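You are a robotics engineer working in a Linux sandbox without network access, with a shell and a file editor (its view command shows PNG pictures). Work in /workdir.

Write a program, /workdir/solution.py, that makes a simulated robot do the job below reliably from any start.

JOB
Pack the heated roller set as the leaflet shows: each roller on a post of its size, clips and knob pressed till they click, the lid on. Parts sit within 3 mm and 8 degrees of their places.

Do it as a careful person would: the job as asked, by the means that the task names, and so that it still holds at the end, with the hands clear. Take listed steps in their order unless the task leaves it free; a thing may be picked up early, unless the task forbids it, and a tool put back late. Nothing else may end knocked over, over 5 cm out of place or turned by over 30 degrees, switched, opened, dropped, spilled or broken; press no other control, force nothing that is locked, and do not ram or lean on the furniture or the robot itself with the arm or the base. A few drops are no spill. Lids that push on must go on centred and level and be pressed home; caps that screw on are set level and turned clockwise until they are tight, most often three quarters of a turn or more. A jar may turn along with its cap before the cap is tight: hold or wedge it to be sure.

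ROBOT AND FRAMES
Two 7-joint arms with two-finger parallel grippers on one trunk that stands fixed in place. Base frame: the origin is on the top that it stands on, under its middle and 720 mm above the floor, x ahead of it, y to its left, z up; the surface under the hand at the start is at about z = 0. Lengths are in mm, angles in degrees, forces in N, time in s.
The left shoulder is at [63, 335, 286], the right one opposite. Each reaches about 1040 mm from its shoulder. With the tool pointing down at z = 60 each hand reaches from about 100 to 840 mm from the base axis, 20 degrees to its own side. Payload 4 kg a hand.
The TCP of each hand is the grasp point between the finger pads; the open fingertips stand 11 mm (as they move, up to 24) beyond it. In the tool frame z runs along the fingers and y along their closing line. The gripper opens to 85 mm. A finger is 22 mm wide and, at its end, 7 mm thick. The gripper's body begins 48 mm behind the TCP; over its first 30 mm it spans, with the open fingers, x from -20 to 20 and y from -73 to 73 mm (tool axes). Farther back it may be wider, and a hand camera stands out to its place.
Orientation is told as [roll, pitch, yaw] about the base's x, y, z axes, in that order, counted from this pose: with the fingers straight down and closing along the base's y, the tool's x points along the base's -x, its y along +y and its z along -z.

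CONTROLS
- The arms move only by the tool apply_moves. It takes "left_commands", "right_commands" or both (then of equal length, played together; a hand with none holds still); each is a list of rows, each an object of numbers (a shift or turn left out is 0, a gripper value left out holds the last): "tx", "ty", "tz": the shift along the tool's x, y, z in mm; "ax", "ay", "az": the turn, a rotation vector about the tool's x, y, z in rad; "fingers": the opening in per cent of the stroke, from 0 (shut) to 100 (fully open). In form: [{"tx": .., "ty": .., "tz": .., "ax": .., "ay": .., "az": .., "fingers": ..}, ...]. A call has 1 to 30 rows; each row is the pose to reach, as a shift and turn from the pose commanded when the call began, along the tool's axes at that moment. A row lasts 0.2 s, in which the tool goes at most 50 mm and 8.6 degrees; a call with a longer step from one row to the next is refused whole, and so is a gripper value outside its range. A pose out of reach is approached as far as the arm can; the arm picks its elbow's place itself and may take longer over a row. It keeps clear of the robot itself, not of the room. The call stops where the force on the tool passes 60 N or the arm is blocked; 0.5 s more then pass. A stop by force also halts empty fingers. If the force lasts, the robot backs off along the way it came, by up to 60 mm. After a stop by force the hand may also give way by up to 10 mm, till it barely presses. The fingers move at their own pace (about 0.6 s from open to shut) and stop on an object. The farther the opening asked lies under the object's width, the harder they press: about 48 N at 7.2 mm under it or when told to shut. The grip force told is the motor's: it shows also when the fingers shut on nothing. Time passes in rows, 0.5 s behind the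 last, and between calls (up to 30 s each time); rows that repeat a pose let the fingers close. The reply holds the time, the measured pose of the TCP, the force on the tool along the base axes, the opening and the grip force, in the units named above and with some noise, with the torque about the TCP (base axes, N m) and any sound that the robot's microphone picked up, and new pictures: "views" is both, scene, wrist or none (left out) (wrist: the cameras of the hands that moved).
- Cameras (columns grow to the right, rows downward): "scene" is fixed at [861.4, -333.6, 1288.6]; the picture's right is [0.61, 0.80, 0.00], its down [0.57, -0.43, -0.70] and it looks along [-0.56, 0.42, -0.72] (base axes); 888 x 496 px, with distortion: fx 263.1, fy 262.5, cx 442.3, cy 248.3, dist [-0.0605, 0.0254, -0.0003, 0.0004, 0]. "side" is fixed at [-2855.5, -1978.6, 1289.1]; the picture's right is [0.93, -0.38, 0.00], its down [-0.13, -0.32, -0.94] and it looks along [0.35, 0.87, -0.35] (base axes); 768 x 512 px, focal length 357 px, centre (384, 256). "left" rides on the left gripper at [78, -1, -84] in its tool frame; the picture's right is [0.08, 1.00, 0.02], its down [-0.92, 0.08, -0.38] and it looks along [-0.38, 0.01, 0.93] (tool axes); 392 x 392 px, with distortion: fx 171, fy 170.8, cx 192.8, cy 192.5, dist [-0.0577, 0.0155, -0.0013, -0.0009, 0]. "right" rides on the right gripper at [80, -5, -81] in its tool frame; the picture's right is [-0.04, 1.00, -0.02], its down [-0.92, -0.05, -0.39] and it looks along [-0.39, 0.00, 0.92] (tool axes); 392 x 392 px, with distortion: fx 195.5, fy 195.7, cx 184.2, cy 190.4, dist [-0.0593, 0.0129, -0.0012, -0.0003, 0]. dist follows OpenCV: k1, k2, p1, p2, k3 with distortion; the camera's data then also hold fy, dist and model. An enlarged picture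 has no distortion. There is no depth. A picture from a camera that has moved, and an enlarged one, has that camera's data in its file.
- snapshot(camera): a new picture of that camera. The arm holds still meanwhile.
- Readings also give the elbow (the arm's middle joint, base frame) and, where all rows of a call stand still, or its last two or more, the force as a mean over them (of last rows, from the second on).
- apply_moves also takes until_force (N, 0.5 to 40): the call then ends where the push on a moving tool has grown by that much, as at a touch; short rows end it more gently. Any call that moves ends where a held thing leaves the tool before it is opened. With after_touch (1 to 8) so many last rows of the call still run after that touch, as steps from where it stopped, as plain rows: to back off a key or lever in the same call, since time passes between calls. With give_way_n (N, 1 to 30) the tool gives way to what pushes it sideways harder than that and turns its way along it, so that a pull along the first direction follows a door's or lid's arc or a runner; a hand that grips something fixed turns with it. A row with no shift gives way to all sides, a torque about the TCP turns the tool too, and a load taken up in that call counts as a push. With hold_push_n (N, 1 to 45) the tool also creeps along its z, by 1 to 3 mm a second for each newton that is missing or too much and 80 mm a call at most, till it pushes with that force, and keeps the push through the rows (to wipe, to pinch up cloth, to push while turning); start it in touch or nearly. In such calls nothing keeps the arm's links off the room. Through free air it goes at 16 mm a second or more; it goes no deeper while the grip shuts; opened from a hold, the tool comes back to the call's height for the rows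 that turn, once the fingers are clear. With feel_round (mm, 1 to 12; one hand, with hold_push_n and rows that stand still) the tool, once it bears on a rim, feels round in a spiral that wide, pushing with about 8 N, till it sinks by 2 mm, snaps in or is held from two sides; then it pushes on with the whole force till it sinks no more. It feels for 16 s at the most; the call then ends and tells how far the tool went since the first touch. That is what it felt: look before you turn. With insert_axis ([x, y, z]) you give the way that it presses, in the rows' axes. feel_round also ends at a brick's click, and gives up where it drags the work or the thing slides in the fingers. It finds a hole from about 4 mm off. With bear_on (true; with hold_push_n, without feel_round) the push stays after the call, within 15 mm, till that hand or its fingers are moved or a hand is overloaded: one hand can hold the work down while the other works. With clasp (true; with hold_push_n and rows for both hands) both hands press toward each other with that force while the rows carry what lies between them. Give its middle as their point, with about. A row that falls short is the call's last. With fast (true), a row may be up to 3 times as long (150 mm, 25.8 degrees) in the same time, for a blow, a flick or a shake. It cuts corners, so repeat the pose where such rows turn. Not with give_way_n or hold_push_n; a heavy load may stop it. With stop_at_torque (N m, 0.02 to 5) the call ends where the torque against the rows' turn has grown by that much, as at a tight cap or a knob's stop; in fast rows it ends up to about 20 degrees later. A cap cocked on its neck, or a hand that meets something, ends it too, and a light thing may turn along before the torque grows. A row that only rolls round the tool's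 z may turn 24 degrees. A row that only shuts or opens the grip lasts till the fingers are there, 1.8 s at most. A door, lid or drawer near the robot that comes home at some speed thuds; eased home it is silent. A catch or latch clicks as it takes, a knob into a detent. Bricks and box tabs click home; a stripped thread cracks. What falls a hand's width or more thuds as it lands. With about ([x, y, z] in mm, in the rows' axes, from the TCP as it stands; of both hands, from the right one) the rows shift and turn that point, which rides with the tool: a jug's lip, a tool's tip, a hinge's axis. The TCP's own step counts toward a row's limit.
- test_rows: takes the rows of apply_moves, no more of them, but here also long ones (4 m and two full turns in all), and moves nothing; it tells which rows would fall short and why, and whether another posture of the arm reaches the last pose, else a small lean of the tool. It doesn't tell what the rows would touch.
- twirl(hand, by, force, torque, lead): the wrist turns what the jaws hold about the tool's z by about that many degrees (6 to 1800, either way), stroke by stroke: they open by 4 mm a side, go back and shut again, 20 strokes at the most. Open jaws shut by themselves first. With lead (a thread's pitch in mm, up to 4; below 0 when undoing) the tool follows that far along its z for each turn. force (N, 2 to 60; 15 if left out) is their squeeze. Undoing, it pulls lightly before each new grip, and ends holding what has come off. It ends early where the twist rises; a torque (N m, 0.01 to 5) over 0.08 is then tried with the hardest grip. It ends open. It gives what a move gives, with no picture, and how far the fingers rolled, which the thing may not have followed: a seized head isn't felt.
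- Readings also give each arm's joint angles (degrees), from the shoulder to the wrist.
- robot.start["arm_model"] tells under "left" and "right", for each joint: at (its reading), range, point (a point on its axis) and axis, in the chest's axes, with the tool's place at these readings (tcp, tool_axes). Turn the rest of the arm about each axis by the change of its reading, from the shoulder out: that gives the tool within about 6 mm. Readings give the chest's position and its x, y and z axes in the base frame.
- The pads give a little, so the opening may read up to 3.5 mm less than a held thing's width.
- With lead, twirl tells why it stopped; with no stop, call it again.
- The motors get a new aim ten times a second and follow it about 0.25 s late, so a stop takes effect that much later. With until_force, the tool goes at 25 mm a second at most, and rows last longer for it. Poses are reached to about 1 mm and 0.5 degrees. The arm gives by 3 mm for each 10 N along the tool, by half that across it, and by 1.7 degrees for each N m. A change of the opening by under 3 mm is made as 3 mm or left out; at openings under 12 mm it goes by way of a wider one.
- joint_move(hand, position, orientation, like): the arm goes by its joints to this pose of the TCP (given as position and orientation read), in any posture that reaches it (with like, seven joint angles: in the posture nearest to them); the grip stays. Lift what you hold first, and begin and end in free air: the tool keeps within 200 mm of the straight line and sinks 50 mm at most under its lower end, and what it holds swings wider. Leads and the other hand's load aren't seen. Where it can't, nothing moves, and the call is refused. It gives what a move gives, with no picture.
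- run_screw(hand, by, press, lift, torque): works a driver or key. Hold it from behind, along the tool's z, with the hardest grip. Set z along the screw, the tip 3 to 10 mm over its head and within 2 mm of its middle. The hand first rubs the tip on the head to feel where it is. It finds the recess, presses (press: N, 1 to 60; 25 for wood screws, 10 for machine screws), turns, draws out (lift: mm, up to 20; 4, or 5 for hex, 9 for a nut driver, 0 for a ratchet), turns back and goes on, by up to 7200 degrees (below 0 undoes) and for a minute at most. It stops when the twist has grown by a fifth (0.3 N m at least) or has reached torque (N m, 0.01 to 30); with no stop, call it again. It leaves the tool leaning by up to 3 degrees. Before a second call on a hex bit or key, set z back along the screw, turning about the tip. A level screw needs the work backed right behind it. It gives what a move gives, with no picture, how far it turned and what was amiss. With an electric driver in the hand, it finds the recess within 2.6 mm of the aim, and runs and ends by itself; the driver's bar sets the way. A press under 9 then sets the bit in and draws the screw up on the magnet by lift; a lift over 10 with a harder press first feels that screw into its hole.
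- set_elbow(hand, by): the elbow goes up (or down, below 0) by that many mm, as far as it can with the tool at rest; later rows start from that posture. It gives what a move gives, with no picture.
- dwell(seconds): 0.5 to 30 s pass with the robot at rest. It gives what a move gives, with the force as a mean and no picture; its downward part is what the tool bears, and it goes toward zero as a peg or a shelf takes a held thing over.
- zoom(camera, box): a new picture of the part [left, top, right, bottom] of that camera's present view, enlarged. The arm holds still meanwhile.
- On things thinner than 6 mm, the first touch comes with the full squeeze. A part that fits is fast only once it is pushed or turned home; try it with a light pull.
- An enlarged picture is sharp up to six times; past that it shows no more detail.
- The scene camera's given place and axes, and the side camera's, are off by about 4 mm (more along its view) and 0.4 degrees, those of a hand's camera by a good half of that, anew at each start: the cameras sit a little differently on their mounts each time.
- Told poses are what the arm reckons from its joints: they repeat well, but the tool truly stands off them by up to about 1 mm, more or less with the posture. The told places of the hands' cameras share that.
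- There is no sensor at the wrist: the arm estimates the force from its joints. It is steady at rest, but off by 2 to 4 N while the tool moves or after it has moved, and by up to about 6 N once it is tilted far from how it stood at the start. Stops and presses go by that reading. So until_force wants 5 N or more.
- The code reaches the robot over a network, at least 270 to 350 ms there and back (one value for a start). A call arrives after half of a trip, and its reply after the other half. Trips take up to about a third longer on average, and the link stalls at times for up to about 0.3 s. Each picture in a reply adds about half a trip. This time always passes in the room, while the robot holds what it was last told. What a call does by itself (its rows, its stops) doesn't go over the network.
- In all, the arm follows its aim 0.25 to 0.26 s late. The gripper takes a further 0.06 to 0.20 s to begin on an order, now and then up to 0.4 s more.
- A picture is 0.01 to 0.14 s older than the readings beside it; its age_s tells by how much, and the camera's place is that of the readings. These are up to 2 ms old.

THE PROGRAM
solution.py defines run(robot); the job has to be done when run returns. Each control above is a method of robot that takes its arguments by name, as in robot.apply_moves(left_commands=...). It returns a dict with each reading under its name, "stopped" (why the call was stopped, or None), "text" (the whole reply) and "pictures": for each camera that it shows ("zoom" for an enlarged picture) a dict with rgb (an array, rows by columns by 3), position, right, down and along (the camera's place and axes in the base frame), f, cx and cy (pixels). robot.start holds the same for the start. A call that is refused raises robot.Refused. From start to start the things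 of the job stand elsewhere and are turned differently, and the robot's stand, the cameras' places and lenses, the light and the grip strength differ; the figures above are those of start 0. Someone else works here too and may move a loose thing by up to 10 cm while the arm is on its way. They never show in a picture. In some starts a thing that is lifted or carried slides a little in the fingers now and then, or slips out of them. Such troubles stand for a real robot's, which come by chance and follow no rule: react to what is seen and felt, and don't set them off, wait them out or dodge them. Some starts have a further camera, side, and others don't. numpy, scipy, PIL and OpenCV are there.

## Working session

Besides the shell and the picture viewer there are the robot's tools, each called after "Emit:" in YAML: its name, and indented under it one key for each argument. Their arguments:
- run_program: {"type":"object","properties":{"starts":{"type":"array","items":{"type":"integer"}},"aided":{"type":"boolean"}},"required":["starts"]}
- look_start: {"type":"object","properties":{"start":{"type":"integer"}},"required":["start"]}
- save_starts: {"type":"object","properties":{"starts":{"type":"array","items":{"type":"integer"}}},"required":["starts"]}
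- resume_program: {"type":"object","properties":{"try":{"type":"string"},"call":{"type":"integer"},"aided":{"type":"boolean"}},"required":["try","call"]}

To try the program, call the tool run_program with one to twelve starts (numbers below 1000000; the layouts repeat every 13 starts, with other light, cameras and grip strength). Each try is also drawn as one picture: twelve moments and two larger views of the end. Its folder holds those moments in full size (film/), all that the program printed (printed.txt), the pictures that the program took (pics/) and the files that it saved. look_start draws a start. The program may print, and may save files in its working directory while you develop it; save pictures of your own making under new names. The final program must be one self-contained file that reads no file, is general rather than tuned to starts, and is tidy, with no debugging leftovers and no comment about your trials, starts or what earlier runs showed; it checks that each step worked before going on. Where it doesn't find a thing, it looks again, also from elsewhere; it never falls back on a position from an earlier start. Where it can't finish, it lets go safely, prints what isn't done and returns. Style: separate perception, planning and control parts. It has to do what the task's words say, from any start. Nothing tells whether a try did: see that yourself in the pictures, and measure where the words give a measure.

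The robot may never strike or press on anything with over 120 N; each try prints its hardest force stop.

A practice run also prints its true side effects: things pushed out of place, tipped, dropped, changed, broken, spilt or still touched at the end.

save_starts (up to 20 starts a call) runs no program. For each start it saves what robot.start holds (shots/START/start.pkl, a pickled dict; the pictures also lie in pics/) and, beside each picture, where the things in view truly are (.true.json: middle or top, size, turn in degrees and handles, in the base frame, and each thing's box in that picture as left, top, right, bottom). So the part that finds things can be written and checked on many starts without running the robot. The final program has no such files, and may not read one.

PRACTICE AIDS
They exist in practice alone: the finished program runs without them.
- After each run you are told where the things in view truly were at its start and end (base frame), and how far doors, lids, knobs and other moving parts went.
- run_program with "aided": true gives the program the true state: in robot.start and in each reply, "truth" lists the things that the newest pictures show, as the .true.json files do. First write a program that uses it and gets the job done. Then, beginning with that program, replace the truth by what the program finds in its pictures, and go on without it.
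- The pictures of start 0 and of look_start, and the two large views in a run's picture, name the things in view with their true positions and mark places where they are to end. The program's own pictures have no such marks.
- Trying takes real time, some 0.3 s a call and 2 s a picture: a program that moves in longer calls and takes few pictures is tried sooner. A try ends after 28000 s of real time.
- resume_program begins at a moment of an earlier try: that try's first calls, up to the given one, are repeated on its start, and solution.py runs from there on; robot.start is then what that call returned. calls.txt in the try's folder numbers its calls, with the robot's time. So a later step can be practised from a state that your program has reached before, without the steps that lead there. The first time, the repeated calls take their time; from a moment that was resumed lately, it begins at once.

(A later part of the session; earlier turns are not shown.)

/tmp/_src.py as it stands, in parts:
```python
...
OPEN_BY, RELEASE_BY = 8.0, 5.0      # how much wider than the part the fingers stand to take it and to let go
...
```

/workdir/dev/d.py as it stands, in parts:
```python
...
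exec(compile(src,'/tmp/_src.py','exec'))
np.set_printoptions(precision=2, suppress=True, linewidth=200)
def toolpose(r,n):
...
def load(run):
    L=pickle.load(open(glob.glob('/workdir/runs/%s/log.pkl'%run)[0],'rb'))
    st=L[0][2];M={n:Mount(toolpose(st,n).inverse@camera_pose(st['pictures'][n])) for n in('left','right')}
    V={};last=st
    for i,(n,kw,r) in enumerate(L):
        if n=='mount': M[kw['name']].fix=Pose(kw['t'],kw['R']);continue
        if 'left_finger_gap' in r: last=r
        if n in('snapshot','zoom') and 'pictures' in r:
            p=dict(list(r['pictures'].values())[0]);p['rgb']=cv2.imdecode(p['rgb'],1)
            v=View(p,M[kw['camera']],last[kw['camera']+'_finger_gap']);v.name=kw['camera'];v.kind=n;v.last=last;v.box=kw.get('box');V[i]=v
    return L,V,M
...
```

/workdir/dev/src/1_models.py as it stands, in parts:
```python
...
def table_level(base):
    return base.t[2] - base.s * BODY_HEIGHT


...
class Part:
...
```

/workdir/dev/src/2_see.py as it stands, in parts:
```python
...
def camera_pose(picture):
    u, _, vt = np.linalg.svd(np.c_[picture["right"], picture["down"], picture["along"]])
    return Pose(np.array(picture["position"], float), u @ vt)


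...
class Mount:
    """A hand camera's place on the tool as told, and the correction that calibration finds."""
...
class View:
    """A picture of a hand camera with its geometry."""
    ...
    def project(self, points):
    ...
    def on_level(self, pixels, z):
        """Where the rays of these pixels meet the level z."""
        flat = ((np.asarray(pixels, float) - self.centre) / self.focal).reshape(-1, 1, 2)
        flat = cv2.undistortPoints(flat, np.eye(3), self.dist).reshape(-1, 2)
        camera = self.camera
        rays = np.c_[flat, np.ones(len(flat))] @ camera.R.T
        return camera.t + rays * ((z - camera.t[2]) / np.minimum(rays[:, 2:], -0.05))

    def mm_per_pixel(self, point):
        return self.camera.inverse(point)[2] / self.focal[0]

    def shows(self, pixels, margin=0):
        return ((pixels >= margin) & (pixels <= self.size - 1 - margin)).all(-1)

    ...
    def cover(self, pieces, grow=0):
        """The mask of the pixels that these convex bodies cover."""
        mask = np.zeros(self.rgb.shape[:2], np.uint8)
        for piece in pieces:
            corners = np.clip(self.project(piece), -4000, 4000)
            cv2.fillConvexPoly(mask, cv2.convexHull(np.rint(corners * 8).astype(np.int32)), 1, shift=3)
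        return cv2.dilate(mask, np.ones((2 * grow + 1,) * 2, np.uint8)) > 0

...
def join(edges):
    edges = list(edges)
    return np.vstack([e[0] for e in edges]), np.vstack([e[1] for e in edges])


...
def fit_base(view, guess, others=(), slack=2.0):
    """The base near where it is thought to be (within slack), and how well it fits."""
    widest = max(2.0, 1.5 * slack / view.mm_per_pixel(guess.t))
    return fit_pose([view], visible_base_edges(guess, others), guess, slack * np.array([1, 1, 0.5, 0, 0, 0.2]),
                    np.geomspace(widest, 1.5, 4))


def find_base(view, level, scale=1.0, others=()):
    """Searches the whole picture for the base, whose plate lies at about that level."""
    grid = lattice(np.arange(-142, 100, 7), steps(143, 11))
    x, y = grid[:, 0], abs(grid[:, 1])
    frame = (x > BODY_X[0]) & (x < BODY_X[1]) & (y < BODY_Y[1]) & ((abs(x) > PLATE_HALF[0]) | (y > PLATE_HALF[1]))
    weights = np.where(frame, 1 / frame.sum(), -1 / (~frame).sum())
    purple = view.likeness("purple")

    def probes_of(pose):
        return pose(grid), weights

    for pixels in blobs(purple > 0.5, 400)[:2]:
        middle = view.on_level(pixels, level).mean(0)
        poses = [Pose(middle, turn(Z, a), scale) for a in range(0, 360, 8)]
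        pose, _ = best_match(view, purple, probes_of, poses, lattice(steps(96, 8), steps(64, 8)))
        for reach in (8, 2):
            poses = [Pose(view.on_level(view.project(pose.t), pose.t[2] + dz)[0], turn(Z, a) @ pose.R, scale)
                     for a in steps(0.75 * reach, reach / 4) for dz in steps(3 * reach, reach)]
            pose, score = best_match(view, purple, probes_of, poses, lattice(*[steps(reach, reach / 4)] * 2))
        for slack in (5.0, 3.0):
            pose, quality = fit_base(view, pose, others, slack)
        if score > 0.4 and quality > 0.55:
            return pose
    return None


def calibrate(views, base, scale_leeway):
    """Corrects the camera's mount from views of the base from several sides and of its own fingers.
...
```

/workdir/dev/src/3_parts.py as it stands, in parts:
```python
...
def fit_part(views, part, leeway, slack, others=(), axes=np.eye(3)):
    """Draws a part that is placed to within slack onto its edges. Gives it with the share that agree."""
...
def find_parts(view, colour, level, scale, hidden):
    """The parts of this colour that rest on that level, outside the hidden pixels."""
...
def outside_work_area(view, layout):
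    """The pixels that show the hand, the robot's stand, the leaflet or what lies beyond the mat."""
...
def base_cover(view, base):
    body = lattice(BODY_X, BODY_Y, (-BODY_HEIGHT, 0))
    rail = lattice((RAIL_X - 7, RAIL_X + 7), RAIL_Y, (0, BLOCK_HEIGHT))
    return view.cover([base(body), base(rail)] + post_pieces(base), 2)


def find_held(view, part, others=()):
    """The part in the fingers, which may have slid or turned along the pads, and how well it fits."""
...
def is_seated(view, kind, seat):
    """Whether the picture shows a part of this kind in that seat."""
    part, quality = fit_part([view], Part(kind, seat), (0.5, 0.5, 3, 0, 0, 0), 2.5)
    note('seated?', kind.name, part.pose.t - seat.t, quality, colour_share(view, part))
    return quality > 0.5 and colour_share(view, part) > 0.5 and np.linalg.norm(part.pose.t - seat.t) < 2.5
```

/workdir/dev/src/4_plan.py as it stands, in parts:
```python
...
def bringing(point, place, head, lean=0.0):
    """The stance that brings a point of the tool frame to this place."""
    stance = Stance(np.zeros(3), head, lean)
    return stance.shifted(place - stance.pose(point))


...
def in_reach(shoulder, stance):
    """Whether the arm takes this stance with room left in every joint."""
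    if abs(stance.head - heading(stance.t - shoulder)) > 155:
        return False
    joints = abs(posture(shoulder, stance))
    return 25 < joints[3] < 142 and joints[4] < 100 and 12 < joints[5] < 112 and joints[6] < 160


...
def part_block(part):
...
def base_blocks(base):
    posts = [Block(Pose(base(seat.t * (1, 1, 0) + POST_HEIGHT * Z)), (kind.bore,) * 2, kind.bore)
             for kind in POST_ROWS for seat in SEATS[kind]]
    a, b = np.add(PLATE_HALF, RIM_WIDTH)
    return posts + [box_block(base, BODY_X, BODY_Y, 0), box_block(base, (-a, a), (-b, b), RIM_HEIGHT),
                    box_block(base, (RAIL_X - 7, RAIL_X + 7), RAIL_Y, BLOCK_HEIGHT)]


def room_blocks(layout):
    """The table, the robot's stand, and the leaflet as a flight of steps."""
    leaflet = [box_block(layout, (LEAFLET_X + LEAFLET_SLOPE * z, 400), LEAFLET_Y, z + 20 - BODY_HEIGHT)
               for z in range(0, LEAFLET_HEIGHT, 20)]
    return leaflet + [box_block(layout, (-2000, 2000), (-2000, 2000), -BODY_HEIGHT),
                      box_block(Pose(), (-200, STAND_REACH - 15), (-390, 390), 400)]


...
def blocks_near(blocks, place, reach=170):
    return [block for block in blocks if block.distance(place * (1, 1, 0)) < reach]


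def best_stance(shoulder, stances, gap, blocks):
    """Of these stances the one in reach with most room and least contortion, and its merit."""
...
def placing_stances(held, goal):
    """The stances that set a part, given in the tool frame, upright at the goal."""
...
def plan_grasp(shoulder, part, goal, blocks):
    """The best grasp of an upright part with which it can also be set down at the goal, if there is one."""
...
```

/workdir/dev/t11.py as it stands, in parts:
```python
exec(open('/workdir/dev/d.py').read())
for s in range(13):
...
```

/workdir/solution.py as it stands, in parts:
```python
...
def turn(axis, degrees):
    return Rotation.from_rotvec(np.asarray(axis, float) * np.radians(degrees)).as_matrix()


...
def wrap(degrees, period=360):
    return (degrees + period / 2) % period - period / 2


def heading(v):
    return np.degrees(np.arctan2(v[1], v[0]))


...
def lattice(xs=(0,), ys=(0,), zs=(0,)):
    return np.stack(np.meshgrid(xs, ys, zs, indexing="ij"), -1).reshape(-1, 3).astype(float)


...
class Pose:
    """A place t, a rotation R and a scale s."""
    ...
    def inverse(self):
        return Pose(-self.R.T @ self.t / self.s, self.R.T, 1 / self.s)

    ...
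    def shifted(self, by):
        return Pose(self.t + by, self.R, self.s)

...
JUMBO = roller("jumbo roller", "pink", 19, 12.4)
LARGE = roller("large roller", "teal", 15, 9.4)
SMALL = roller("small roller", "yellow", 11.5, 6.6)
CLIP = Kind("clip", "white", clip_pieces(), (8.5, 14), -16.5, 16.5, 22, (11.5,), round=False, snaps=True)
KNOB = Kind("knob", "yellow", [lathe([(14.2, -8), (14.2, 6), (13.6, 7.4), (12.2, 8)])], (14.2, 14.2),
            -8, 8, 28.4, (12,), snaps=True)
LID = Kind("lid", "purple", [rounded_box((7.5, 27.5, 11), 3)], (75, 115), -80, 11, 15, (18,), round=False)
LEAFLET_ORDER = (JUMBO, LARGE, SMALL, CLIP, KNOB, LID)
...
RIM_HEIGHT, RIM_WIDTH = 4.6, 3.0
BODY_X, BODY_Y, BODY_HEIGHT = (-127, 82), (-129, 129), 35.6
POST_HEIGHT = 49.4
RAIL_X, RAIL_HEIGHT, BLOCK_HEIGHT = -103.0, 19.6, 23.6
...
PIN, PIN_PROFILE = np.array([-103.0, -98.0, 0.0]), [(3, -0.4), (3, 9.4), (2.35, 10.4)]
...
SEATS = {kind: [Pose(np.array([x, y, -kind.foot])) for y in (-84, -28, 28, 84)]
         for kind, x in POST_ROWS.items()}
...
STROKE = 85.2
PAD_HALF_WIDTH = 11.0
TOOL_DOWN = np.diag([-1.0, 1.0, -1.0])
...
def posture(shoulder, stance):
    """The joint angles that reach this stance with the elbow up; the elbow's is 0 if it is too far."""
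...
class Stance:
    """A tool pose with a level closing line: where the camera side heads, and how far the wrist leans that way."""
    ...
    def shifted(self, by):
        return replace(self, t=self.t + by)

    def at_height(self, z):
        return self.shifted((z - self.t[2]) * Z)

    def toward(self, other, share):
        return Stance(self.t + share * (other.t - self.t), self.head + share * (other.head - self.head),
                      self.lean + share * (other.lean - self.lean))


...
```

```bash
cd /workdir && cat >> dev/src/3_parts.py <<'EOF'


class Table:
    """What is known of the things on the table. It changes only by what pictures show."""

    def __init__(self, base):
        self.base = self.layout = base      # the layout stays where the base was first seen
        self.loose = []
        self.filled = {kind: set() for kind in LEAFLET_ORDER}
        self.phantoms = []                  # what a closer look did not bear out

    def seat(self, kind, index):
        return self.base @ SEATS[kind][index]

    def free_seats(self, kind):
        return [i for i in range(len(SEATS[kind])) if i not in self.filled[kind]]

    @property
    def packed(self):
        return [Part(kind, self.seat(kind, i)) for kind, indices in self.filled.items() for i in indices]

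    def screens(self, view, part=None):
        """The packed bodies, or those of them that may hide this part."""
        def range_to(thing):
            return np.linalg.norm((thing.pose.t - view.camera.t)[:2])
        limit = range_to(part) - 10 if part else np.inf
        return [piece for other in self.packed if range_to(other) < limit for piece in other.pieces]

    def track_base(self, view, slack, others=()):
        """Draws the base onto the picture. Tells whether it was found within slack of its place."""
        pose, quality = fit_base(view, self.base, self.screens(view) + list(others), slack)
        note('base', pose.t - self.base.t, wrap(pose.yaw - self.base.yaw), quality)
        if quality > 0.5:
            self.base = pose
        return quality > 0.5

    def regain_base(self, view):
        """Finds the base again after it was moved. Tells whether that worked."""
        pose = find_base(view, self.base.t[2], self.base.s, [self.base.inverse(p) for p in self.screens(view)])
        if pose:
            self.base = replace(pose, t=view.on_level(view.project(pose.t), self.base.t[2])[0])
        return pose is not None

    def parts_in(self, view, colours):
        hidden = outside_work_area(view, self.layout) | base_cover(view, self.base) | view.cover(self.screens(view), 2)
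        return [part for colour in colours
                for part in find_parts(view, colour, table_level(self.layout), self.base.s, hidden)]

    def survey(self, view):
        """Renews the list of loose parts for the area under the camera."""
        def in_sight(part):
            return np.linalg.norm((part.pose.t - view.camera.t)[:2]) < 290 and view.shows(view.project(part.pose.t), 8)
        seen = self.parts_in(view, dict.fromkeys(kind.colour for kind in LEAFLET_ORDER))
        self.loose = [part for part in self.loose if not in_sight(part)] + [part for part in seen if in_sight(part)]

    def candidates(self, kind):
        return [part for part in self.loose if part.kind is kind and not any(
            other.kind is kind and np.linalg.norm(other.pose.t - part.pose.t) < 8 for other in self.phantoms)]

    def confirm(self, view, part):
        """The part as a closer picture shows it, or None if it is not there."""
        def miss(other):
            return np.linalg.norm((other.pose.t - part.pose.t)[:2])
        seen = min(self.parts_in(view, [part.kind.colour]), key=miss, default=None)
        self.loose.remove(part)
        if seen is None or seen.kind is not part.kind or miss(seen) > 12:
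            self.phantoms.append(part)
            return None
        self.loose.append(seen)
        return seen
EOF
python - <<'EOF'
p='/workdir/dev/src/2_see.py';s=open(p).read()
s=s.replace('''def find_base(view, level, scale=1.0, others=()):
    """Searches the whole picture for the base, whose plate lies at about that level."""''','''def find_base(view, level, scale=1.0, load=()):
    """Searches the picture for the base, with its plate at about that level and these bodies on it."""''')
s=s.replace("pose, quality = fit_base(view, pose, others, slack)","pose, quality = fit_base(view, pose, [pose(piece) for piece in load], slack)")
s=s.replace("score > 0.4 and quality > 0.55","score > 0.4 and quality > 0.5")
open(p,'w').write(s)
EOF
cat > dev/src/5_arm.py <<'EOF'


# ======================================================================================
# Control
# ======================================================================================

class Setback(Exception):
    """A step did not work out; the job looks at the table again and goes on from what it sees."""


class Arm:
    """One arm with its gripper and its camera."""

    def __init__(self, robot, name):
        self.robot, self.name, self.reply = robot, name, robot.start
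        self.side = 1 if name == "left" else -1
        chest = np.array(robot.start["chest position"])
        self.shoulder = chest + robot.start["arm_model"][name]["point"][1]
        self.rest = Stance(np.array([330.0, self.side * 480, 300]))
        self.lens = robot.start["pictures"].get(name) or robot.snapshot(camera=name)["pictures"][name]
        self.mount = Mount(self.pose.inverse @ camera_pose(self.lens))
        self.clicked = False

    # ---- readings ----

    def reading(self, what):
        return np.array(self.reply[f"{self.name}_{what}"], float)

    @property
    def pose(self):
        turned = Rotation.from_euler("xyz", self.reading("orientation"), degrees=True).as_matrix()
        return Pose(self.reading("position"), turned @ TOOL_DOWN)

    @property
    def stance(self):
        pose = self.pose
        bearing = heading(pose.t - self.shoulder)
        head = bearing + wrap(pose.yaw + 180 - bearing)
        fingers = turn(Z, -head) @ pose.R[:, 2]
        return Stance(pose.t, head, heading((-fingers[2], -fingers[0])))

    @property
    def gap(self):
        return float(self.reading("finger_gap"))

    # ---- pictures ----

    def eye_at(self, place, head=0.0):
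        """The stance that puts the camera at this place, leaning as little as the arm allows."""
        stances = [bringing(self.mount.told.t, place + out * X, head, lean)
                   for out in (0, 30, 60, 90, 120) for lean in (0, 8, 16)]
        return next((stance for stance in stances if in_reach(self.shoulder, stance)), stances[0])

    def snapshot(self):
        return View(self.robot.snapshot(camera=self.name)["pictures"][self.name], self.mount, self.gap)

    def zoom(self, points, margin):
        """An enlarged picture that holds these points with a margin (mm) round them."""
        camera = self.pose @ self.mount.told
        right, down, along = camera.R.T
        view = View({**self.lens, "position": camera.t, "right": right, "down": down, "along": along},
                    self.mount, self.gap)
        pixels, full = view.project(points), view.size.min()
        side = np.clip(np.ptp(pixels, axis=0).max() + 2 * margin / view.mm_per_pixel(points.mean(0)), full / 6, full)
        corner = np.clip((pixels.min(0) + pixels.max(0) - side) / 2, 0, view.size - side)
        reply = self.robot.zoom(camera=self.name, box=[float(v) for v in np.r_[corner, corner + side]])
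        return View(reply["pictures"]["zoom"], self.mount, self.gap)

    # ---- moves ----

    def send(self, rows, gap=None, **options):
        """Plays rows of tool shifts and turns. Gives why the call was stopped, if it was."""
        if gap is not None:
            rows = [{**row, "fingers": float(np.clip(100 * gap / STROKE, 0, 100))} for row in rows]
        self.reply = self.robot.apply_moves(**{f"{self.name}_commands": rows}, **options)
        self.clicked |= "click" in self.reply["text"]
        return self.reply["stopped"]

    def follow(self, path, gap=None, **options):
        """Runs through these stances, one a row. Gives why it was stopped, if it was."""
        for first in range(0, len(path), 30):
            leg = [self.pose.inverse @ stance.pose for stance in path[first:first + 30]]
            values = [np.r_[step.t, Rotation.from_matrix(step.R).as_rotvec()].tolist() for step in leg]
            stopped = self.send([dict(zip(("tx", "ty", "tz", "ax", "ay", "az"), v)) for v in values], gap, **options)
            if stopped:
                return stopped
            if "out of reach" in self.reply["text"]:
                raise Setback(f"the {self.name} hand fell short of its aim")
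        return None

    def path(self, legs):
        """The rows to each (goal, pace) in turn, at most pace mm long."""
        at, path = self.stance, []
        for goal, pace in legs:
            turning = np.hypot(goal.head - at.head, goal.lean - at.lean)
            rows = int(max(np.linalg.norm(goal.t - at.t) / pace, turning / 7.5)) + 1
            path += [at.toward(goal, (i + 1) / rows, self.shoulder) for i in range(rows)]
            at = goal
        return path

    def move(self, *waypoints, gap=None, pace=32.0):
        """Goes through free air by way of the waypoints."""
        stopped = self.follow(self.path([(goal, pace) for goal in waypoints]), gap)
        if stopped or np.linalg.norm(self.pose.t - waypoints[-1].t) > 12:
            raise Setback(stopped or f"the {self.name} hand did not arrive")

    def settle(self, goal):
        """Goes to a stance nearby and makes up for what the arm falls short."""
        for _ in range(3):
            off = goal.pose.inverse @ self.pose
            if np.linalg.norm(off.t) < 0.5 and np.degrees(Rotation.from_matrix(off.R).magnitude()) < 0.3:
                break
            self.move(goal, pace=15.0)
        note('settled', _, self.pose.t - goal.t, Rotation.from_matrix((goal.pose.inverse @ self.pose).R).as_rotvec(degrees=True))

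    def feel_down(self, legs, force):
        """Goes along the (goal, pace) legs till the push grows by force. Gives how far above the end it stopped."""
        self.follow(self.path(legs), until_force=force)
        note('felt', self.pose.t - legs[-1][0].t, self.reading('contact_force'))
        return self.pose.t[2] - legs[-1][0].t[2]

    def press(self, force, rows, **options):
        """Pushes straight down with that force for so many rows."""
        self.send([{}] * rows, hold_push_n=force, insert_axis=(-self.pose.R[2]).tolist(), **options)

    def grip(self, gap):
        self.send([{}], gap)

    def unfold(self):
        """Goes to its resting place by the joints, into the posture with the elbow up."""
        angles = Rotation.from_matrix(self.rest.pose.R @ TOOL_DOWN).as_euler("xyz", degrees=True)
        self.reply = self.robot.joint_move(hand=self.name, position=self.rest.t.tolist(), orientation=angles.tolist(),
                                           like=posture(self.shoulder, self.rest).tolist())
EOF
cat > dev/src/6_job.py <<'EOF'


CARRY_HEIGHT = 72.0         # over the plate: what hangs above this passes over everything
ENTRY_HEIGHT = {JUMBO: POST_HEIGHT, LARGE: POST_HEIGHT, SMALL: POST_HEIGHT,     # where a part meets its seat
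                CLIP: BLOCK_HEIGHT - 4.5, KNOB: PIN_PROFILE[-1][1], LID: RIM_HEIGHT + 0.5}
LOOKOUTS = ((60, 190), (30, -330), (60, -60), (60, 380), (30, -500), (170, -300))      # in the base's frame
TOUCH, SQUEEZE = 8.0, 8.0   # the push that counts as a touch; how far under a part's width the fingers are sent
SPARE_TRIES = 6


class Packer:
    """Does the job: looks, plans and moves one part at a time, and checks each step."""

    def __init__(self, robot):
        self.robot = robot
        self.arms = [Arm(robot, "left"), Arm(robot, "right")]
        self.arm = self.arms[1]
        self.table = None
        self.felt = []          # what the fingers met that no picture showed

    # ---- getting about ----

    def use(self, arm):
        """Lets this arm work; the other one goes out of its way."""
        if arm is not self.arm:
            self.travel(self.arm.rest)
            self.arm = arm

    def nearer_arm(self, place):
        return self.arms[int(place[1] < 60)]

    def travel(self, goal, gap=None, hanging=28.0):
        """Rises clear of the table, crosses over and comes down; hanging is how far things reach under the TCP."""
        here = self.arm.stance
        clear = self.table.base.t[2] + CARRY_HEIGHT + hanging if self.table else here.t[2]
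        corners = [stance.at_height(clear) for stance in (here, goal) if stance.t[2] < clear - 1]
        self.arm.move(*corners, goal, gap=gap)

    def rise(self):
        self.arm.move(self.arm.stance.at_height(max(self.arm.pose.t[2], self.table.base.t[2] + CARRY_HEIGHT + 28)),
                      pace=15.0)

    def blocks(self, without=None):
        table = self.table
        parts = [part_block(part) for part in table.loose + table.packed if part is not without]
        return parts + base_blocks(table.base) + room_blocks(table.layout) + self.felt

    # ---- looking ----

    def get_ready(self):
        """Finds the base, and calibrates each hand's camera on it."""
        for arm in reversed(self.arms):
            arm.unfold()
        for arm in reversed(self.arms):
            self.use(arm)
            base = self.calibrate_camera(*self.search_base())
        self.table = Table(base)

    def search_base(self):
        for x, y in ((430, 120 + 80 * self.arm.side), (520, 100), (430, 250 * self.arm.side), (430, -100)):
            self.arm.move(self.arm.eye_at(np.array([x, y, 370.0])))
            view = self.arm.snapshot()
            base = find_base(view, BODY_HEIGHT)
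            if base:
                return view, base
        raise Setback("the base is nowhere to be seen")

    def calibrate_camera(self, first_view, base):
        arm, views = self.arm, [first_view]
        for head, height in ((-90 * arm.side, 270), (0, 210), (80 * arm.side, 270)):
            arm.move(arm.eye_at(base((-20, 0, height)) + 50 * turn(Z, head) @ X, head))
            fingers = arm.pose(lattice((-PAD_HALF_WIDTH, PAD_HALF_WIDTH), (-50, 50), (-13, 11)))
            views.append(arm.zoom(np.vstack([base(lattice((-110, 70), (-112, 112))), fingers]), 6))
        fitted, quality = calibrate(views, base, 0.02)
        note('free scale', fitted.s, fitted.t)
        if abs(fitted.s - 1) < 0.012:
            fitted, quality = calibrate(views, base, 0.0)
        note('cal', arm.name, fitted.t, fitted.yaw, quality, mount=arm)
        if quality < 0.5:
            raise Setback(f"the {arm.name} camera's pictures of the base do not agree")
        return fitted

    def survey_from(self, place):
        self.use(self.nearer_arm(place))
        self.travel(self.arm.eye_at(place), STROKE)
        view = self.arm.snapshot()
        self.table.survey(view)
        note('survey', ' '.join(p.kind.name[:2] + ('' if p.upright else '_') for p in self.table.loose))

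    def search(self, kind):
        """The loose parts of this kind; looks first where they were last seen, then from elsewhere."""
        places = [self.table.layout((x, y, 290)) for x, y in LOOKOUTS]
        known = self.table.candidates(kind)
        if known:
            places[:2] = sorted(places[:2], key=lambda place: np.linalg.norm(place - known[0].pose.t))
        elif self.table.packed:
            places[:2] = places[1::-1]
        for place in places:
            self.survey_from(place)
            if self.table.candidates(kind):
                return self.table.candidates(kind)
        self.table.phantoms.clear()
        raise Setback(f"no loose {kind.name} is to be seen")

    def look_closer(self, part):
        """Looks straight down on the part. Gives it as seen from there, and the picture."""
        self.travel(self.arm.eye_at(np.r_[part.pose.t[:2] + (10, 0), self.table.base.t[2] + 190]))
        view = self.arm.zoom(part.corners, 30)
        seen = self.table.confirm(view, part)
        if seen is None:
            raise Setback(f"the {part.kind.name} is not where it seemed to be")
        return seen, view

    def check_seat(self, kind, index):
        seat = self.table.seat(kind, index)
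        if not is_seated(self.arm.zoom(Part(kind, seat).corners, 20), kind, seat):
            raise Setback(f"the {kind.name} does not sit in its place")
        self.table.filled[kind].add(index)

    # ---- taking ----

    def choose(self, parts, goal):
        """The part that is easiest to bring to the goal, and the grasp for it."""
        plans = [(part, plan_grasp(self.arm.shoulder, part, goal, self.blocks(part))) for part in parts if part.upright]
        plans = [plan for plan in plans if plan[1]]
        if not plans:
            raise Setback(f"no {parts[0].kind.name} can be grasped")
        return max(plans, key=lambda plan: plan[1].merit)

    def take(self, part, grasp, first_view):
        """Grasps the part. Gives it in the tool frame."""
        arm, stance = self.arm, grasp.stance
        self.travel(stance.shifted(40 * Z), min(STROKE, grasp.width + 35))
        views = [first_view, arm.zoom(part.corners, 12)]
        seen, quality = fit_part(views, part, (3, 3, 4, 0, 0, 4 * bool(part.kind.jaws)), 3.0)
        note('take', part.kind.name, seen.pose.t, seen.pose.t - part.pose.t, seen.pose.yaw, quality, 'grasp', stance.head, stance.lean, grasp.merit, truth=seen)
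        if quality < 0.45:
            raise Setback(f"the {part.kind.name} has moved")
        stance = replace(stance.shifted(seen.pose.t - part.pose.t), head=stance.head + wrap(seen.pose.yaw - part.pose.yaw))
        above = stance.shifted((part.kind.depths[0] + 7) * Z)
        arm.grip(grasp.width + OPEN_BY)
        arm.settle(above)
        if arm.feel_down([(stance, 3.5)], TOUCH) > 2.5:
            raise Setback(f"the fingers met something beside the {part.kind.name}")
        arm.grip(grasp.width - SQUEEZE)
        note('gripped', arm.gap - grasp.width, arm.reading('grasp_force'), arm.reading('contact_force'))
        self.table.loose.remove(part)
        held = arm.pose.inverse @ seen.pose
        self.check_grip(grasp.width)
        return Part(part.kind, replace(held, t=held.t * (1, 0, 1)))

    def check_grip(self, width):
        if not -5 < self.arm.gap - width < 3:
            raise Setback("the fingers do not hold the part")

    # ---- setting down ----

    def aim(self, held, goal, head=None):
        """The stance that sets the held part at the goal; with head, the one nearest to that heading."""
        stances = placing_stances(held, goal)
        if head is not None:
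            return min(stances, key=lambda stance: abs(stance.head - head))
        _, stance = best_stance(self.arm.shoulder, stances, self.arm.gap + RELEASE_BY, blocks_near(self.blocks(), goal.t))
        if stance is None:
            raise Setback(f"the {held.kind.name} cannot be set down as it is held")
        return stance

    def look_at_held(self, held):
        """Measures how the part sits in the fingers now."""
        part = Part(held.kind, self.arm.pose @ held.pose)
        view = self.arm.zoom(part.corners, 14)
        seen, quality = find_held(view, part)
        note('held', (seen.pose.t - part.pose.t) @ view.tool.R, Rotation.from_matrix(seen.pose.R @ part.pose.R.T).as_rotvec(degrees=True) @ view.tool.R, quality, truth=seen)
        if quality < 0.4:
            raise Setback(f"the {held.kind.name} is not to be seen in the fingers")
        return Part(held.kind, view.tool.inverse @ seen.pose)

    def bring(self, held, width, index):
        """Carries the held part to just over its seat. Gives the stance that seats it."""
        arm, table, kind = self.arm, self.table, held.kind
        stance = self.aim(held, table.seat(kind, index))
        hanging = stance.t[2] - table.seat(kind, index)(kind.foot * Z)[2]
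        high = table.base.t[2] + CARRY_HEIGHT + hanging
        arm.move(arm.stance.at_height(high), pace=15.0)
        arm.move(stance.at_height(high), pace=25.0)
        self.check_grip(width)
        held = self.look_at_held(held)
        around = table.seat(kind, index).t + lattice((-70, 70), (-70, 70))
        if not table.track_base(arm.zoom(around, 0), 1.5, [arm.pose(p) for p in held.pieces]):
            note('BASE NOT TRACKED')
        stance = self.aim(held, table.seat(kind, index), stance.head)
        arm.move(stance.shifted((ENTRY_HEIGHT[kind] + 5) * Z), pace=15.0)
        self.check_grip(width)
        held = self.look_at_held(held)
        stance = self.aim(held, table.seat(kind, index), stance.head)
        note('place', stance.head, stance.lean, table.seat(kind, index).t)
        arm.settle(stance.shifted((ENTRY_HEIGHT[kind] + 3) * Z))
        return stance

    def insert(self, kind, stance):
        """Lowers the held part into its seat, and presses it home if it snaps."""
        arm, entry = self.arm, ENTRY_HEIGHT[kind]
        arm.clicked = False
        legs = [(stance.shifted(max(entry - 5, 3) * Z), 2.0), (stance.shifted(3 * Z), 5.0), (stance.shifted(-1 * Z), 1.5)]
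        short = arm.feel_down(legs, 10.0)
        if kind.snaps:
            for force in (20, 32, 45):
                arm.press(force, 6)
                note('pressed', force, arm.clicked, arm.pose.t - stance.t, arm.reading('contact_force'))
                if arm.clicked:
                    break
        elif short > 3:
            arm.press(12, 5, feel_round=4)
            note('felt round', arm.pose.t - stance.t, arm.reading('contact_force'))
            short = arm.feel_down([(arm.stance.at_height(stance.t[2] - 1), 3.0)], 12.0)

    def pack_one(self, kind, index):
        seat = self.table.seat(kind, index)
        part, _ = self.choose(self.search(kind), seat)
        part, view = self.look_closer(part)
        part, grasp = self.choose([part], seat)
        held = self.take(part, grasp, view)
        self.insert(kind, self.bring(held, grasp.width, index))
        self.arm.grip(grasp.width + RELEASE_BY)
        self.rise()
        self.arm.grip(STROKE)
        self.check_seat(kind, index)

    def pack(self):
        self.get_ready()
        for kind in LEAFLET_ORDER:
            for index in self.table.free_seats(kind):
                note('=====', kind.name, index, self.arm.reply['clock'])
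                try:
                    self.pack_one(kind, index)
                except Setback as trouble:
                    print("SETBACK", trouble)
                    self.arm.grip(self.arm.gap + 8)
                    self.rise()


def run(robot):
    packer = Packer(robot)
    packer.pack()
    packer.travel(packer.arm.rest)
EOF
cat > dev/wrap.py <<'EOF'


# ---- development wrapper ----
import pickle as _pk, traceback as _tb, time as _time
np.set_printoptions(precision=2, suppress=True, linewidth=200)
_LOG = []
def note(*a, mount=None, truth=None):
    a = list(a)
    if mount: _LOG[0][1][mount.name] = (mount.mount.fix.t, mount.mount.fix.R)
    if truth is not None and _LOG[-1][2].get('truth'):
        T = [t for t in _LOG[-1][2]['truth'] if 'centre' in t]
        d = [truth.pose.t - t['centre'] - 34.5 * Z * ('lid' in t['name']) for t in T]
        j = int(np.argmin(np.linalg.norm(d, axis=1)))
        if np.linalg.norm(d[j]) < 25: a += ['| vs truth', d[j], T[j].get('yaw'), T[j].get('tilt')]
    print('#%d' % (len(_LOG) - 1), *[round(float(x), 3) if isinstance(x, (float, np.floating)) else x for x in a])
class _Proxy:
    def __init__(s, r): s.r = r; s.start = r.start; s.Refused = r.Refused; _LOG.append(('start', {}, _pack(r.start)))
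    def __getattr__(s, n):
        def f(**kw):
            try: a = getattr(s.r, n)(**kw)
            except s.r.Refused as e:
                _LOG.append((n, kw, {'refused': str(e)})); print('REFUSED', n, e); raise
            _LOG.append((n, kw, _pack(a)))
            ex = [l for l in a['text'].split('\n') if not l.startswith(('left_', 'right_', 'chest', 'clock', 'left joints', 'right joints', 'taken')) and 'times; it has' not in l]
            if ex: print('   #%d %.0fs' % (len(_LOG) - 1, a.get('clock', 0)), ' | '.join(ex)[:420])
            return a
        return f
def _pack(a):
    a = dict(a)
    a['pictures'] = {k: {**p, 'rgb': cv2.imencode('.png', p['rgb'])[1]} for k, p in a.get('pictures', {}).items() if k not in ('scene', 'side')}
    return a
_run = run
def run(robot):
    try: _run(_Proxy(robot))
    except Exception: print(_tb.format_exc())
    _pk.dump(_LOG, open('log.pkl', 'wb'))
EOF
cat > dev/build.sh <<'EOF'
#!/bin/bash
cd /workdir
if [ "$1" = final ]; then cat dev/src/*.py | grep -v '^ *note(' > solution.py; else cat dev/src/*.py $1 dev/wrap.py > solution.py; fi
python -m pyflakes solution.py 2>/dev/null; python -c "import solution"; wc -l solution.py
EOF
chmod +x dev/build.sh; dev/build.sh
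python - <<'EOF'
p='/workdir/dev/d.py';s=open(p).read()
s=s.replace("    V={};last=st\n","    V={};last=st\n    for n,(t,R) in L[0][1].items(): M[n].fix=Pose(t,R)\n").replace("np.set_print","note=lambda *a,**k:print(*[round(float(x),3) if isinstance(x,(float,np.floating)) else x for x in a])\nnp.set_print")
open(p,'w').write(s)
EOF
```

```text
1367 solution.py
```

Emit:
run_program:
  starts: [11]
  aided: true

```text
start 11: the program ran to its end; ended at 478 s after 269 calls; force stops 0; side effects: none; picture: runs/009_start11/film.png
truly, at the start (base frame, mm): jumbo heated roller middle [245.0, 410.0, 40.0], turned 116.0 degrees; jumbo heated roller middle [286.0, 317.0, 40.0], turned -67.0 degrees; jumbo heated roller middle [385.0, 406.0, 40.0], turned 71.0 degrees; jumbo heated roller middle [432.0, 424.0, 40.0], turned 80.0 degrees; large heated roller middle [236.0, 320.0, 40.0], turned 118.0 degrees; large heated roller middle [329.0, 419.0, 40.0], turned 40.0 degrees; large heated roller middle [362.0, 322.0, 40.0], turned -152.0 degrees; large heated roller middle [429.0, 322.0, 40.0], turned 5.0 degrees; small heated roller middle [229.0, 360.0, 40.0], turned 81.0 degrees; small heated roller middle [326.0, 353.0, 40.0], turned 139.0 degrees; small heated roller middle [361.0, 366.0, 40.0], turned 107.0 degrees; small heated roller middle [426.0, 362.0, 40.0], turned -101.0 degrees; roller set lid middle [367.0, -277.0, 55.0], turned 87.0 degrees; butterfly clip middle [252.0, -176.0, 32.0], turned -92.0 degrees; butterfly clip middle [250.0, -225.0, 32.0], turned -92.0 degrees; butterfly clip middle [249.0, -274.0, 32.0], turned -93.0 degrees
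truly, at the end (base frame, mm): jumbo heated roller middle [245.0, 411.0, 40.0], turned 116.0 degrees; jumbo heated roller middle [286.0, 317.0, 40.0], turned -67.0 degrees; jumbo heated roller middle [385.0, 406.0, 40.0], turned 71.0 degrees; jumbo heated roller middle [432.0, 424.0, 40.0], turned 80.0 degrees; large heated roller middle [295.0, 49.0, 76.0], turned 158.0 degrees; large heated roller middle [329.0, 420.0, 40.0], turned 40.0 degrees; large heated roller middle [362.0, 322.0, 40.0], turned -152.0 degrees; large heated roller middle [429.0, 322.0, 40.0], turned 5.0 degrees; small heated roller middle [251.0, 50.0, 76.0], turned 102.0 degrees; small heated roller middle [251.0, 106.0, 76.0], turned 146.0 degrees; small heated roller middle [361.0, 366.0, 40.0], turned 107.0 degrees; small heated roller middle [426.0, 362.0, 40.0], turned -101.0 degrees; roller set lid middle [367.0, -277.0, 55.0], turned 87.0 degrees; butterfly clip middle [200.0, 188.0, 68.0], turned -92.0 degrees; butterfly clip middle [201.0, 233.0, 68.0], turned -92.0 degrees; butterfly clip middle [199.0, 144.0, 68.0], turned -91.0 degrees
0.47 188.7   67.33]
#194 settled 2 [ 0.77  1.07 -0.18] [-0.5  -0.11 -0.08]
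#195 felt [ 0.27 -0.23  1.42] [1.3 1.8 5.9]
#196 pressed 20 False [0.47 0.77 0.12] [-0.2 -2.9 20.4]
   #197 358s heard: snap
#197 pressed 32 False [ 0.07  0.07 -0.98] [-1.3 -7.2 32.4]
#198 pressed 45 False [ 0.17  0.17 -1.38] [ -2.2 -12.4  45.8]
SETBACK the right hand did not arrive
#202 ===== clip 2 366.8
#204 survey ju ju ju la la la sm sm li kn cl cl cl li
#208 take clip [ 249.43 -274.13   32.26] [-0.02 -0.11 -0.43] -2.889 0.92 grasp -2.899 16 13.605 | vs truth [ 0.43 -0.13  0.26] -93.0 0
#212 settled 2 [ 0.51  0.49 -0.07] [-0.07 -0.2   0.11]
#213 felt [-0.09 -0.01 -0.37] [0.3 0.2 2.9]
#214 gripped 0.1 42.0 [-0.2  0.1  4.2]
#217 held [ 0.53 -0.06  0.81] [ 0.07 -5.62 -0.12] 0.887 | vs truth [ 0.7   0.26 -0.58] -91.0 1
#218 base [-0.61 -0.22 -1.07] 0.219 0.725
#220 held [-0.32 -0.44  0.38] [ 0.03  4.7  -0.22] 0.986 | vs truth [ 0.5  -0.05 -0.64] -91.0 5
#220 place -1.404 15.24 [198.63 144.11  66.26]
#222 settled 2 [-0.25 -0.12 -0.36] [-0.17 -0.06  0.09]
#223 felt [1.05 0.08 3.24] [ 1.1 -1.4  8.9]
#224 pressed 20 False [1.15 0.18 2.14] [ 0.9 -3.7 19.8]
   #225 405s heard: snap
#225 pressed 32 False [ 1.25 -0.32  1.34] [-0.1 -8.8 31.5]
#226 pressed 45 False [ 1.35 -0.22  1.24] [ -1.4 -13.8  46.6]
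SETBACK the right hand did not arrive
#230 ===== clip 3 413.0
#232 survey ju ju ju la la la sm sm li kn cl li
#236 take clip [ 247.65 -323.34   31.78] [-0.05 -0.57 -0.9 ] -1.668 0.535 grasp -1.633 16 13.623 | vs truth [-0.35 -0.34 -0.22] 88.0 0
#238 settled 1 [-0.41 -0.11 -0.09] [-0.04 -0.1   0.22]
#239 felt [-0.11  0.09 -0.29] [-1.   1.   2.2]
#240 gripped 0.1 41.8 [-1.2  0.1  2.1]
#243 held [0.21 0.39 0.06] [-0.05 -6.01  0.22] 0.9 | vs truth [ 0.2   0.09 -0.15] 89.0 1
#244 base [-0.14 -0.84  0.43] -0.023 0.622
#246 held [ 0.22 -0.21  0.02] [ 0.02  2.61 -0.14] 0.986 | vs truth [0.65 0.29 0.1 ] 89.0 6
#246 place -1.587 12.916 [197.46  99.32  66.68]
#249 settled 2 [-0.05 -0.16 -0.37] [-0.14 -0.08 -0.18]
#250 felt [ 0.95 -0.06  3.73] [ 2.4 -0.1  8.3]
#251 pressed 20 False [0.95 0.64 2.03] [ 1.9 -3.1 21. ]
   #252 449s heard: snap
#252 pressed 32 False [1.45 0.34 0.83] [ 1.7 -6.7 33.2]
#253 pressed 45 False [1.55 0.34 0.73] [-0.7 -8.8 44.8]
SETBACK the right hand did not arrive
#257 ===== knob 0 457.5
#259 survey ju ju ju la la la sm sm li kn li
SETBACK no knob can be grasped
#261 ===== lid 0 463.8
#264 survey kn li ju ju ju la la la sm sm cl_ cl li
SETBACK the lid is not where it seemed to be
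```

```bash
cd /workdir; head -120 runs/009_start11/printed.txt | cut -c1-260; wc -l dev/src/*
```

```text
#10 free scale 0.998 [302.58 132.41  47.04]
#10 cal right [302.61 132.42  46.63] -1.619 0.798
#19 free scale 1.001 [301.91 132.34  45.77]
#19 cal left [301.88 132.34  46.07] -1.716 0.804
#19 ===== jumbo roller 0 59.1
#21 survey ju ju ju la la la la sm sm sm sm cl_ cl_ cl li
SETBACK the jumbo roller is not where it seemed to be
#25 ===== jumbo roller 1 72.9
#27 survey ju ju ju la la la la sm sm sm sm cl cl li li
SETBACK no jumbo roller can be grasped
#29 ===== jumbo roller 2 81.6
#31 survey ju ju ju la la la la sm sm sm sm cl cl cl li
SETBACK the jumbo roller is not where it seemed to be
#35 ===== jumbo roller 3 91.4
#37 survey ju ju ju la la la la sm sm sm sm cl cl_ li li
SETBACK no jumbo roller can be grasped
#39 ===== large roller 0 99.3
#41 survey ju ju ju ju la la la la sm sm sm sm cl cl li
#45 take large roller [235.61 320.23  39.78] [ 0.08  0.08 -0.26] 0.0 0.785 grasp -40.0 16 12.531 | vs truth [-0.39  0.23 -0.22] 118.0 0
#49 settled 2 [-0.98  0.54  0.76] [-0.03  0.1  -0.1 ]
#50 felt [ 0.32  0.24 -0.44] [-1.2  0.3 -0.3]
#51 gripped -2.271 24.9 [-0.7  0.6 -0.7]
#54 held [-0.3  -0.82  0.25] [-0.43  0.14  0.28] 0.863 | vs truth [-0.59  0.49 -0.08] 158.0 0
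#55 base [ 0.39 -0.23  0.33] -0.092 0.752
#57 held [ 0.1  -0.42 -0.2 ] [-0.09 -0.01  0.05] 0.842 | vs truth [-0.64 -0.24 -0.52] 158.0 0
#57 place 0.0 16.182 [294.62  48.31  76.39]
#60 settled 2 [ 0.04  0.22 -0.17] [ 0.    0.18 -0.  ]
#61 felt [-0.16  0.12 -0.07] [-0.8 -1.   2. ]
#65 seated? large roller [ 0.55  0.31 -0.83] 0.705 0.95
#65 ===== large roller 1 141.1
#67 survey ju ju ju ju la la la sm sm sm sm cl cl cl_
SETBACK the large roller is not where it seemed to be
#71 ===== large roller 2 152.5
#73 survey ju ju ju ju la la la sm sm sm sm cl cl_ cl cl_ cl li
SETBACK the large roller is not where it seemed to be
#77 ===== large roller 3 162.8
#79 survey ju ju ju ju la la la sm sm sm sm cl cl cl li
SETBACK no large roller can be grasped
#81 ===== small roller 0 170.0
#83 survey ju ju ju ju la la la sm sm sm sm cl_ cl cl_ cl cl_ li
#87 take small roller [229.13 359.63  39.88] [-0.07 -0.01 -0.24] -0.0 0.585 grasp -20.0 16 13.562 | vs truth [ 0.13 -0.37 -0.12] 81.0 0
#91 settled 2 [ 0.12  0.02 -0.39] [ 0.2 -0.1  0. ]
#92 felt [-0.18 -0.58 -0.39] [-1.1  0.1  1.6]
#93 gripped -0.578 37.8 [-0.9  0.   1.9]
#96 held [-0.16 -0.48  0.2 ] [ 0.4   0.32 -0.26] 0.857 | vs truth [-0.73  0.46 -0.16] 102.0 1
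#97 base [ 0.04 -0.22  0.41] -0.061 0.724
#99 held [ 0.39 -0.4  -0.15] [ 0.15 -0.06 -0.1 ] 0.871 | vs truth [ 0.14 -0.39 -0.51] 101.0 1
#99 place 0.0 16.096 [250.6   49.53  76.8 ]
#102 settled 2 [0.48 0.2  0.16] [-0.12 -0.1   0.29]
#103 felt [-0.12  0.3  -0.04] [-1.4 -1.3 -0.9]
#107 seated? small roller [ 0.19  1.02 -0.99] 0.62 0.812
#107 ===== small roller 1 211.5
#109 survey ju ju ju la la la sm sm sm cl cl cl
#113 take small roller [325.2  353.7   39.21] [-0.08  0.09 -1.14] 0.0 0.76 grasp 0.0 0 16.0 | vs truth [-0.8   0.7  -0.79] 139.0 0
#117 settled 2 [ 0.1  0.1 -0.2] [-0.  -0.1 -0.1]
#118 felt [0.4 0.1 0.4] [-1.8 -2.  -0.8]
#119 gripped -0.278 41.2 [-1.7 -2.  -0.6]
#122 held [ 0.09 -0.58 -0.5 ] [-0.49  0.29  0.02] 0.894 | vs truth [-0.81 -0.32 -0.38] 139.0 0
#123 base [-0.43  0.31 -0.73] 0.126 0.802
#125 held [-0.44 -0.28 -0.26] [ 0.02 -0.05 -0.01] 0.928 | vs truth [-1.02 -0.26 -0.15] 139.0 1
#125 place 0.0 0.257 [252.06 105.7   76.07]
#128 settled 2 [0.91 0.24 0.26] [ 0.2  -0.04 -0.1 ]
#129 felt [-0.69  0.14  0.16] [-2.1 -2.2  2.1]
#133 seated? small roller [-0.31  0.42 -0.  ] 0.745 1.0
#133 ===== small roller 2 252.6
#135 survey ju ju ju la la la sm sm cl cl
SETBACK the small roller is not where it seemed to be
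#139 ===== small roller 3 262.8
#141 survey ju ju ju la la la sm sm li
SETBACK no small roller can be grasped
#143 ===== clip 0 269.9
#146 survey ju ju ju la la la sm sm li kn cl cl cl cl li
#150 take clip [ 250.52 -225.     31.47] [-0.05 -0.25 -1.39] -1.682 0.921 grasp -1.614 8 15.0 | vs truth [ 0.52 -0.   -0.53] -92.0 0
#154 settled 2 [ 0.47 -0.43  0.77] [-0.1  -0.2   0.02]
#155 felt [-0.43  0.27 -0.63] [1.  0.7 3.5]
#156 gripped 0.1 42.1 [1.3 0.5 4.8]
#159 held [ 0.64 -0.04 -0.14] [ 0.06 -5.46 -0.19] 0.824 | vs truth [ 1.14  0.14 -0.68] -92.0 0
#160 base [ 0.66  0.5  -0.37] 0.131 0.868
#162 held [-0.61 -0.18  0.5 ] [ 0.04  6.1  -0.23] 0.986 | vs truth [ 0.94  0.13 -1.14] -92.0 5
#162 place -1.9 8.898 [202.32 232.55  66.81]
#165 settled 2 [ 0.07 -0.4   0.93] [-0.07  0.1   0.2 ]
#166 felt [0.77 0.4  2.33] [ 0.7 -0.8  7.6]
#167 pressed 20 False [0.87 1.1  0.93] [-0.8 -4.4 20.3]
   #168 311s heard: snap
#168 pressed 32 False [0.97 0.7  0.23] [ -1.2 -10.8  33.2]
#169 pressed 45 False [ 0.77  0.8  -0.07] [ -2.7 -13.8  43.7]
SETBACK the right hand did not arrive
#173 ===== clip 1 319.2
#175 survey ju ju ju la la la sm sm li kn cl cl cl li
#179 take clip [ 251.79 -175.67   31.32] [-0.02 -0.01 -1.25] -1.562 0.968 grasp -1.597 0 15.961 | vs truth [-0.21  0.33 -0.68] -92.0 0
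#183 settled 2 [-0.39  0.17 -0.16] [-0.3  -0.    0.14]
#184 felt [ 0.51 -0.53 -0.26] [ 0.7 -0.6  2.7]
#185 gripped 0.1 41.9 [ 0.7 -0.7  2.8]
#188 held [-0.07  0.05 -0.77] [ 0.03 -0.34 -0.04] 0.952 | vs truth [-0.19  0.56 -0.  ] -91.0 0
#189 base [-0.54  0.26  0.52] 0.073 0.792
#191 held [ 0.11 -0.09  1.72] [ 0.03 -0.73 -0.16] 0.877 | vs truth [ 0.62  0.02 -1.8 ] -92.0 1
#191 place -1.884 -0.713 [200.47 188.7   67.33]
#194 settled 2 [ 0.77  1.07 -0.18] [-0.5  -0.11 -0.08]
#195 felt [ 0.27 -0.23  1.42] [1.3 1.8 5.9]
#196 pressed 20 False [0.47 0.77 0.12] [-0.2 -2.9 20.4]
   #197 358s heard: snap
#197 pressed 32 False [ 0.07  0.07 -0.98] [-1.3 -7.2 32.4]
#198 pressed 45 False [ 0.17  0.17 -1.38] [ -2.2 -12.4  45.8]
SETBACK the right hand did not arrive
#202 ===== clip 2 366.8
#204 survey ju ju ju la la la sm sm li kn cl cl cl li
#208 take clip [ 249.43 -274.13   32.26] [-0.02 -0.11 -0.43] -2.889 0.92 grasp -2.899 16 13.605 | vs truth [ 0.43 -0.13  0.26] -93.0 0
#212 settled 2 [ 0.51  0.49 -0.07] [-0.07 -0.2   0.11]
#213 felt [-0.09 -0.01 -0.37] [0.3 0.2 2.9]
#214 gripped 0.1 42.0 [-0.2  0.1  4.2]
#217 held [ 0.53 -0.06  0.81] [ 0.07 -5.62 -0.12] 0.887 | vs truth [ 0.7   0.26 -0.58] -91.0 1
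#218 base [-0.61 -0.22 -1.07] 0.219 0.725
#220 held [-0.32 -0.44  0.38] [ 0.03  4.7  -0.22] 0.986 | vs truth [ 0.5  -0.05 -0.64] -91.0 5
#220 place -1.404 15.24 [198.63 144.11  66.26]
#222 settled 2 [-0.25 -0.12 -0.36] [-0.17 -0.06  0.09]
#223 felt [1.05 0.08 3.24] [ 1.1 -1.4  8.9]
#224 pressed 20 False [1.15 0.18 2.14] [ 0.9 -3.7 19.8]
   #225 405s heard: snap
#225 pressed 32 False [ 1.25 -0.32  1.34] [-0.1 -8.8 31.5]
#226 pressed 45 False [ 1.35 -0.22  1.24] [ -1.4 -13.8  46.6]
  213 dev/src/1_models.py
  353 dev/src/2_see.py
  180 dev/src/3_parts.py
  207 dev/src/4_plan.py
  133 dev/src/5_arm.py
  245 dev/src/6_job.py
 1331 total
```

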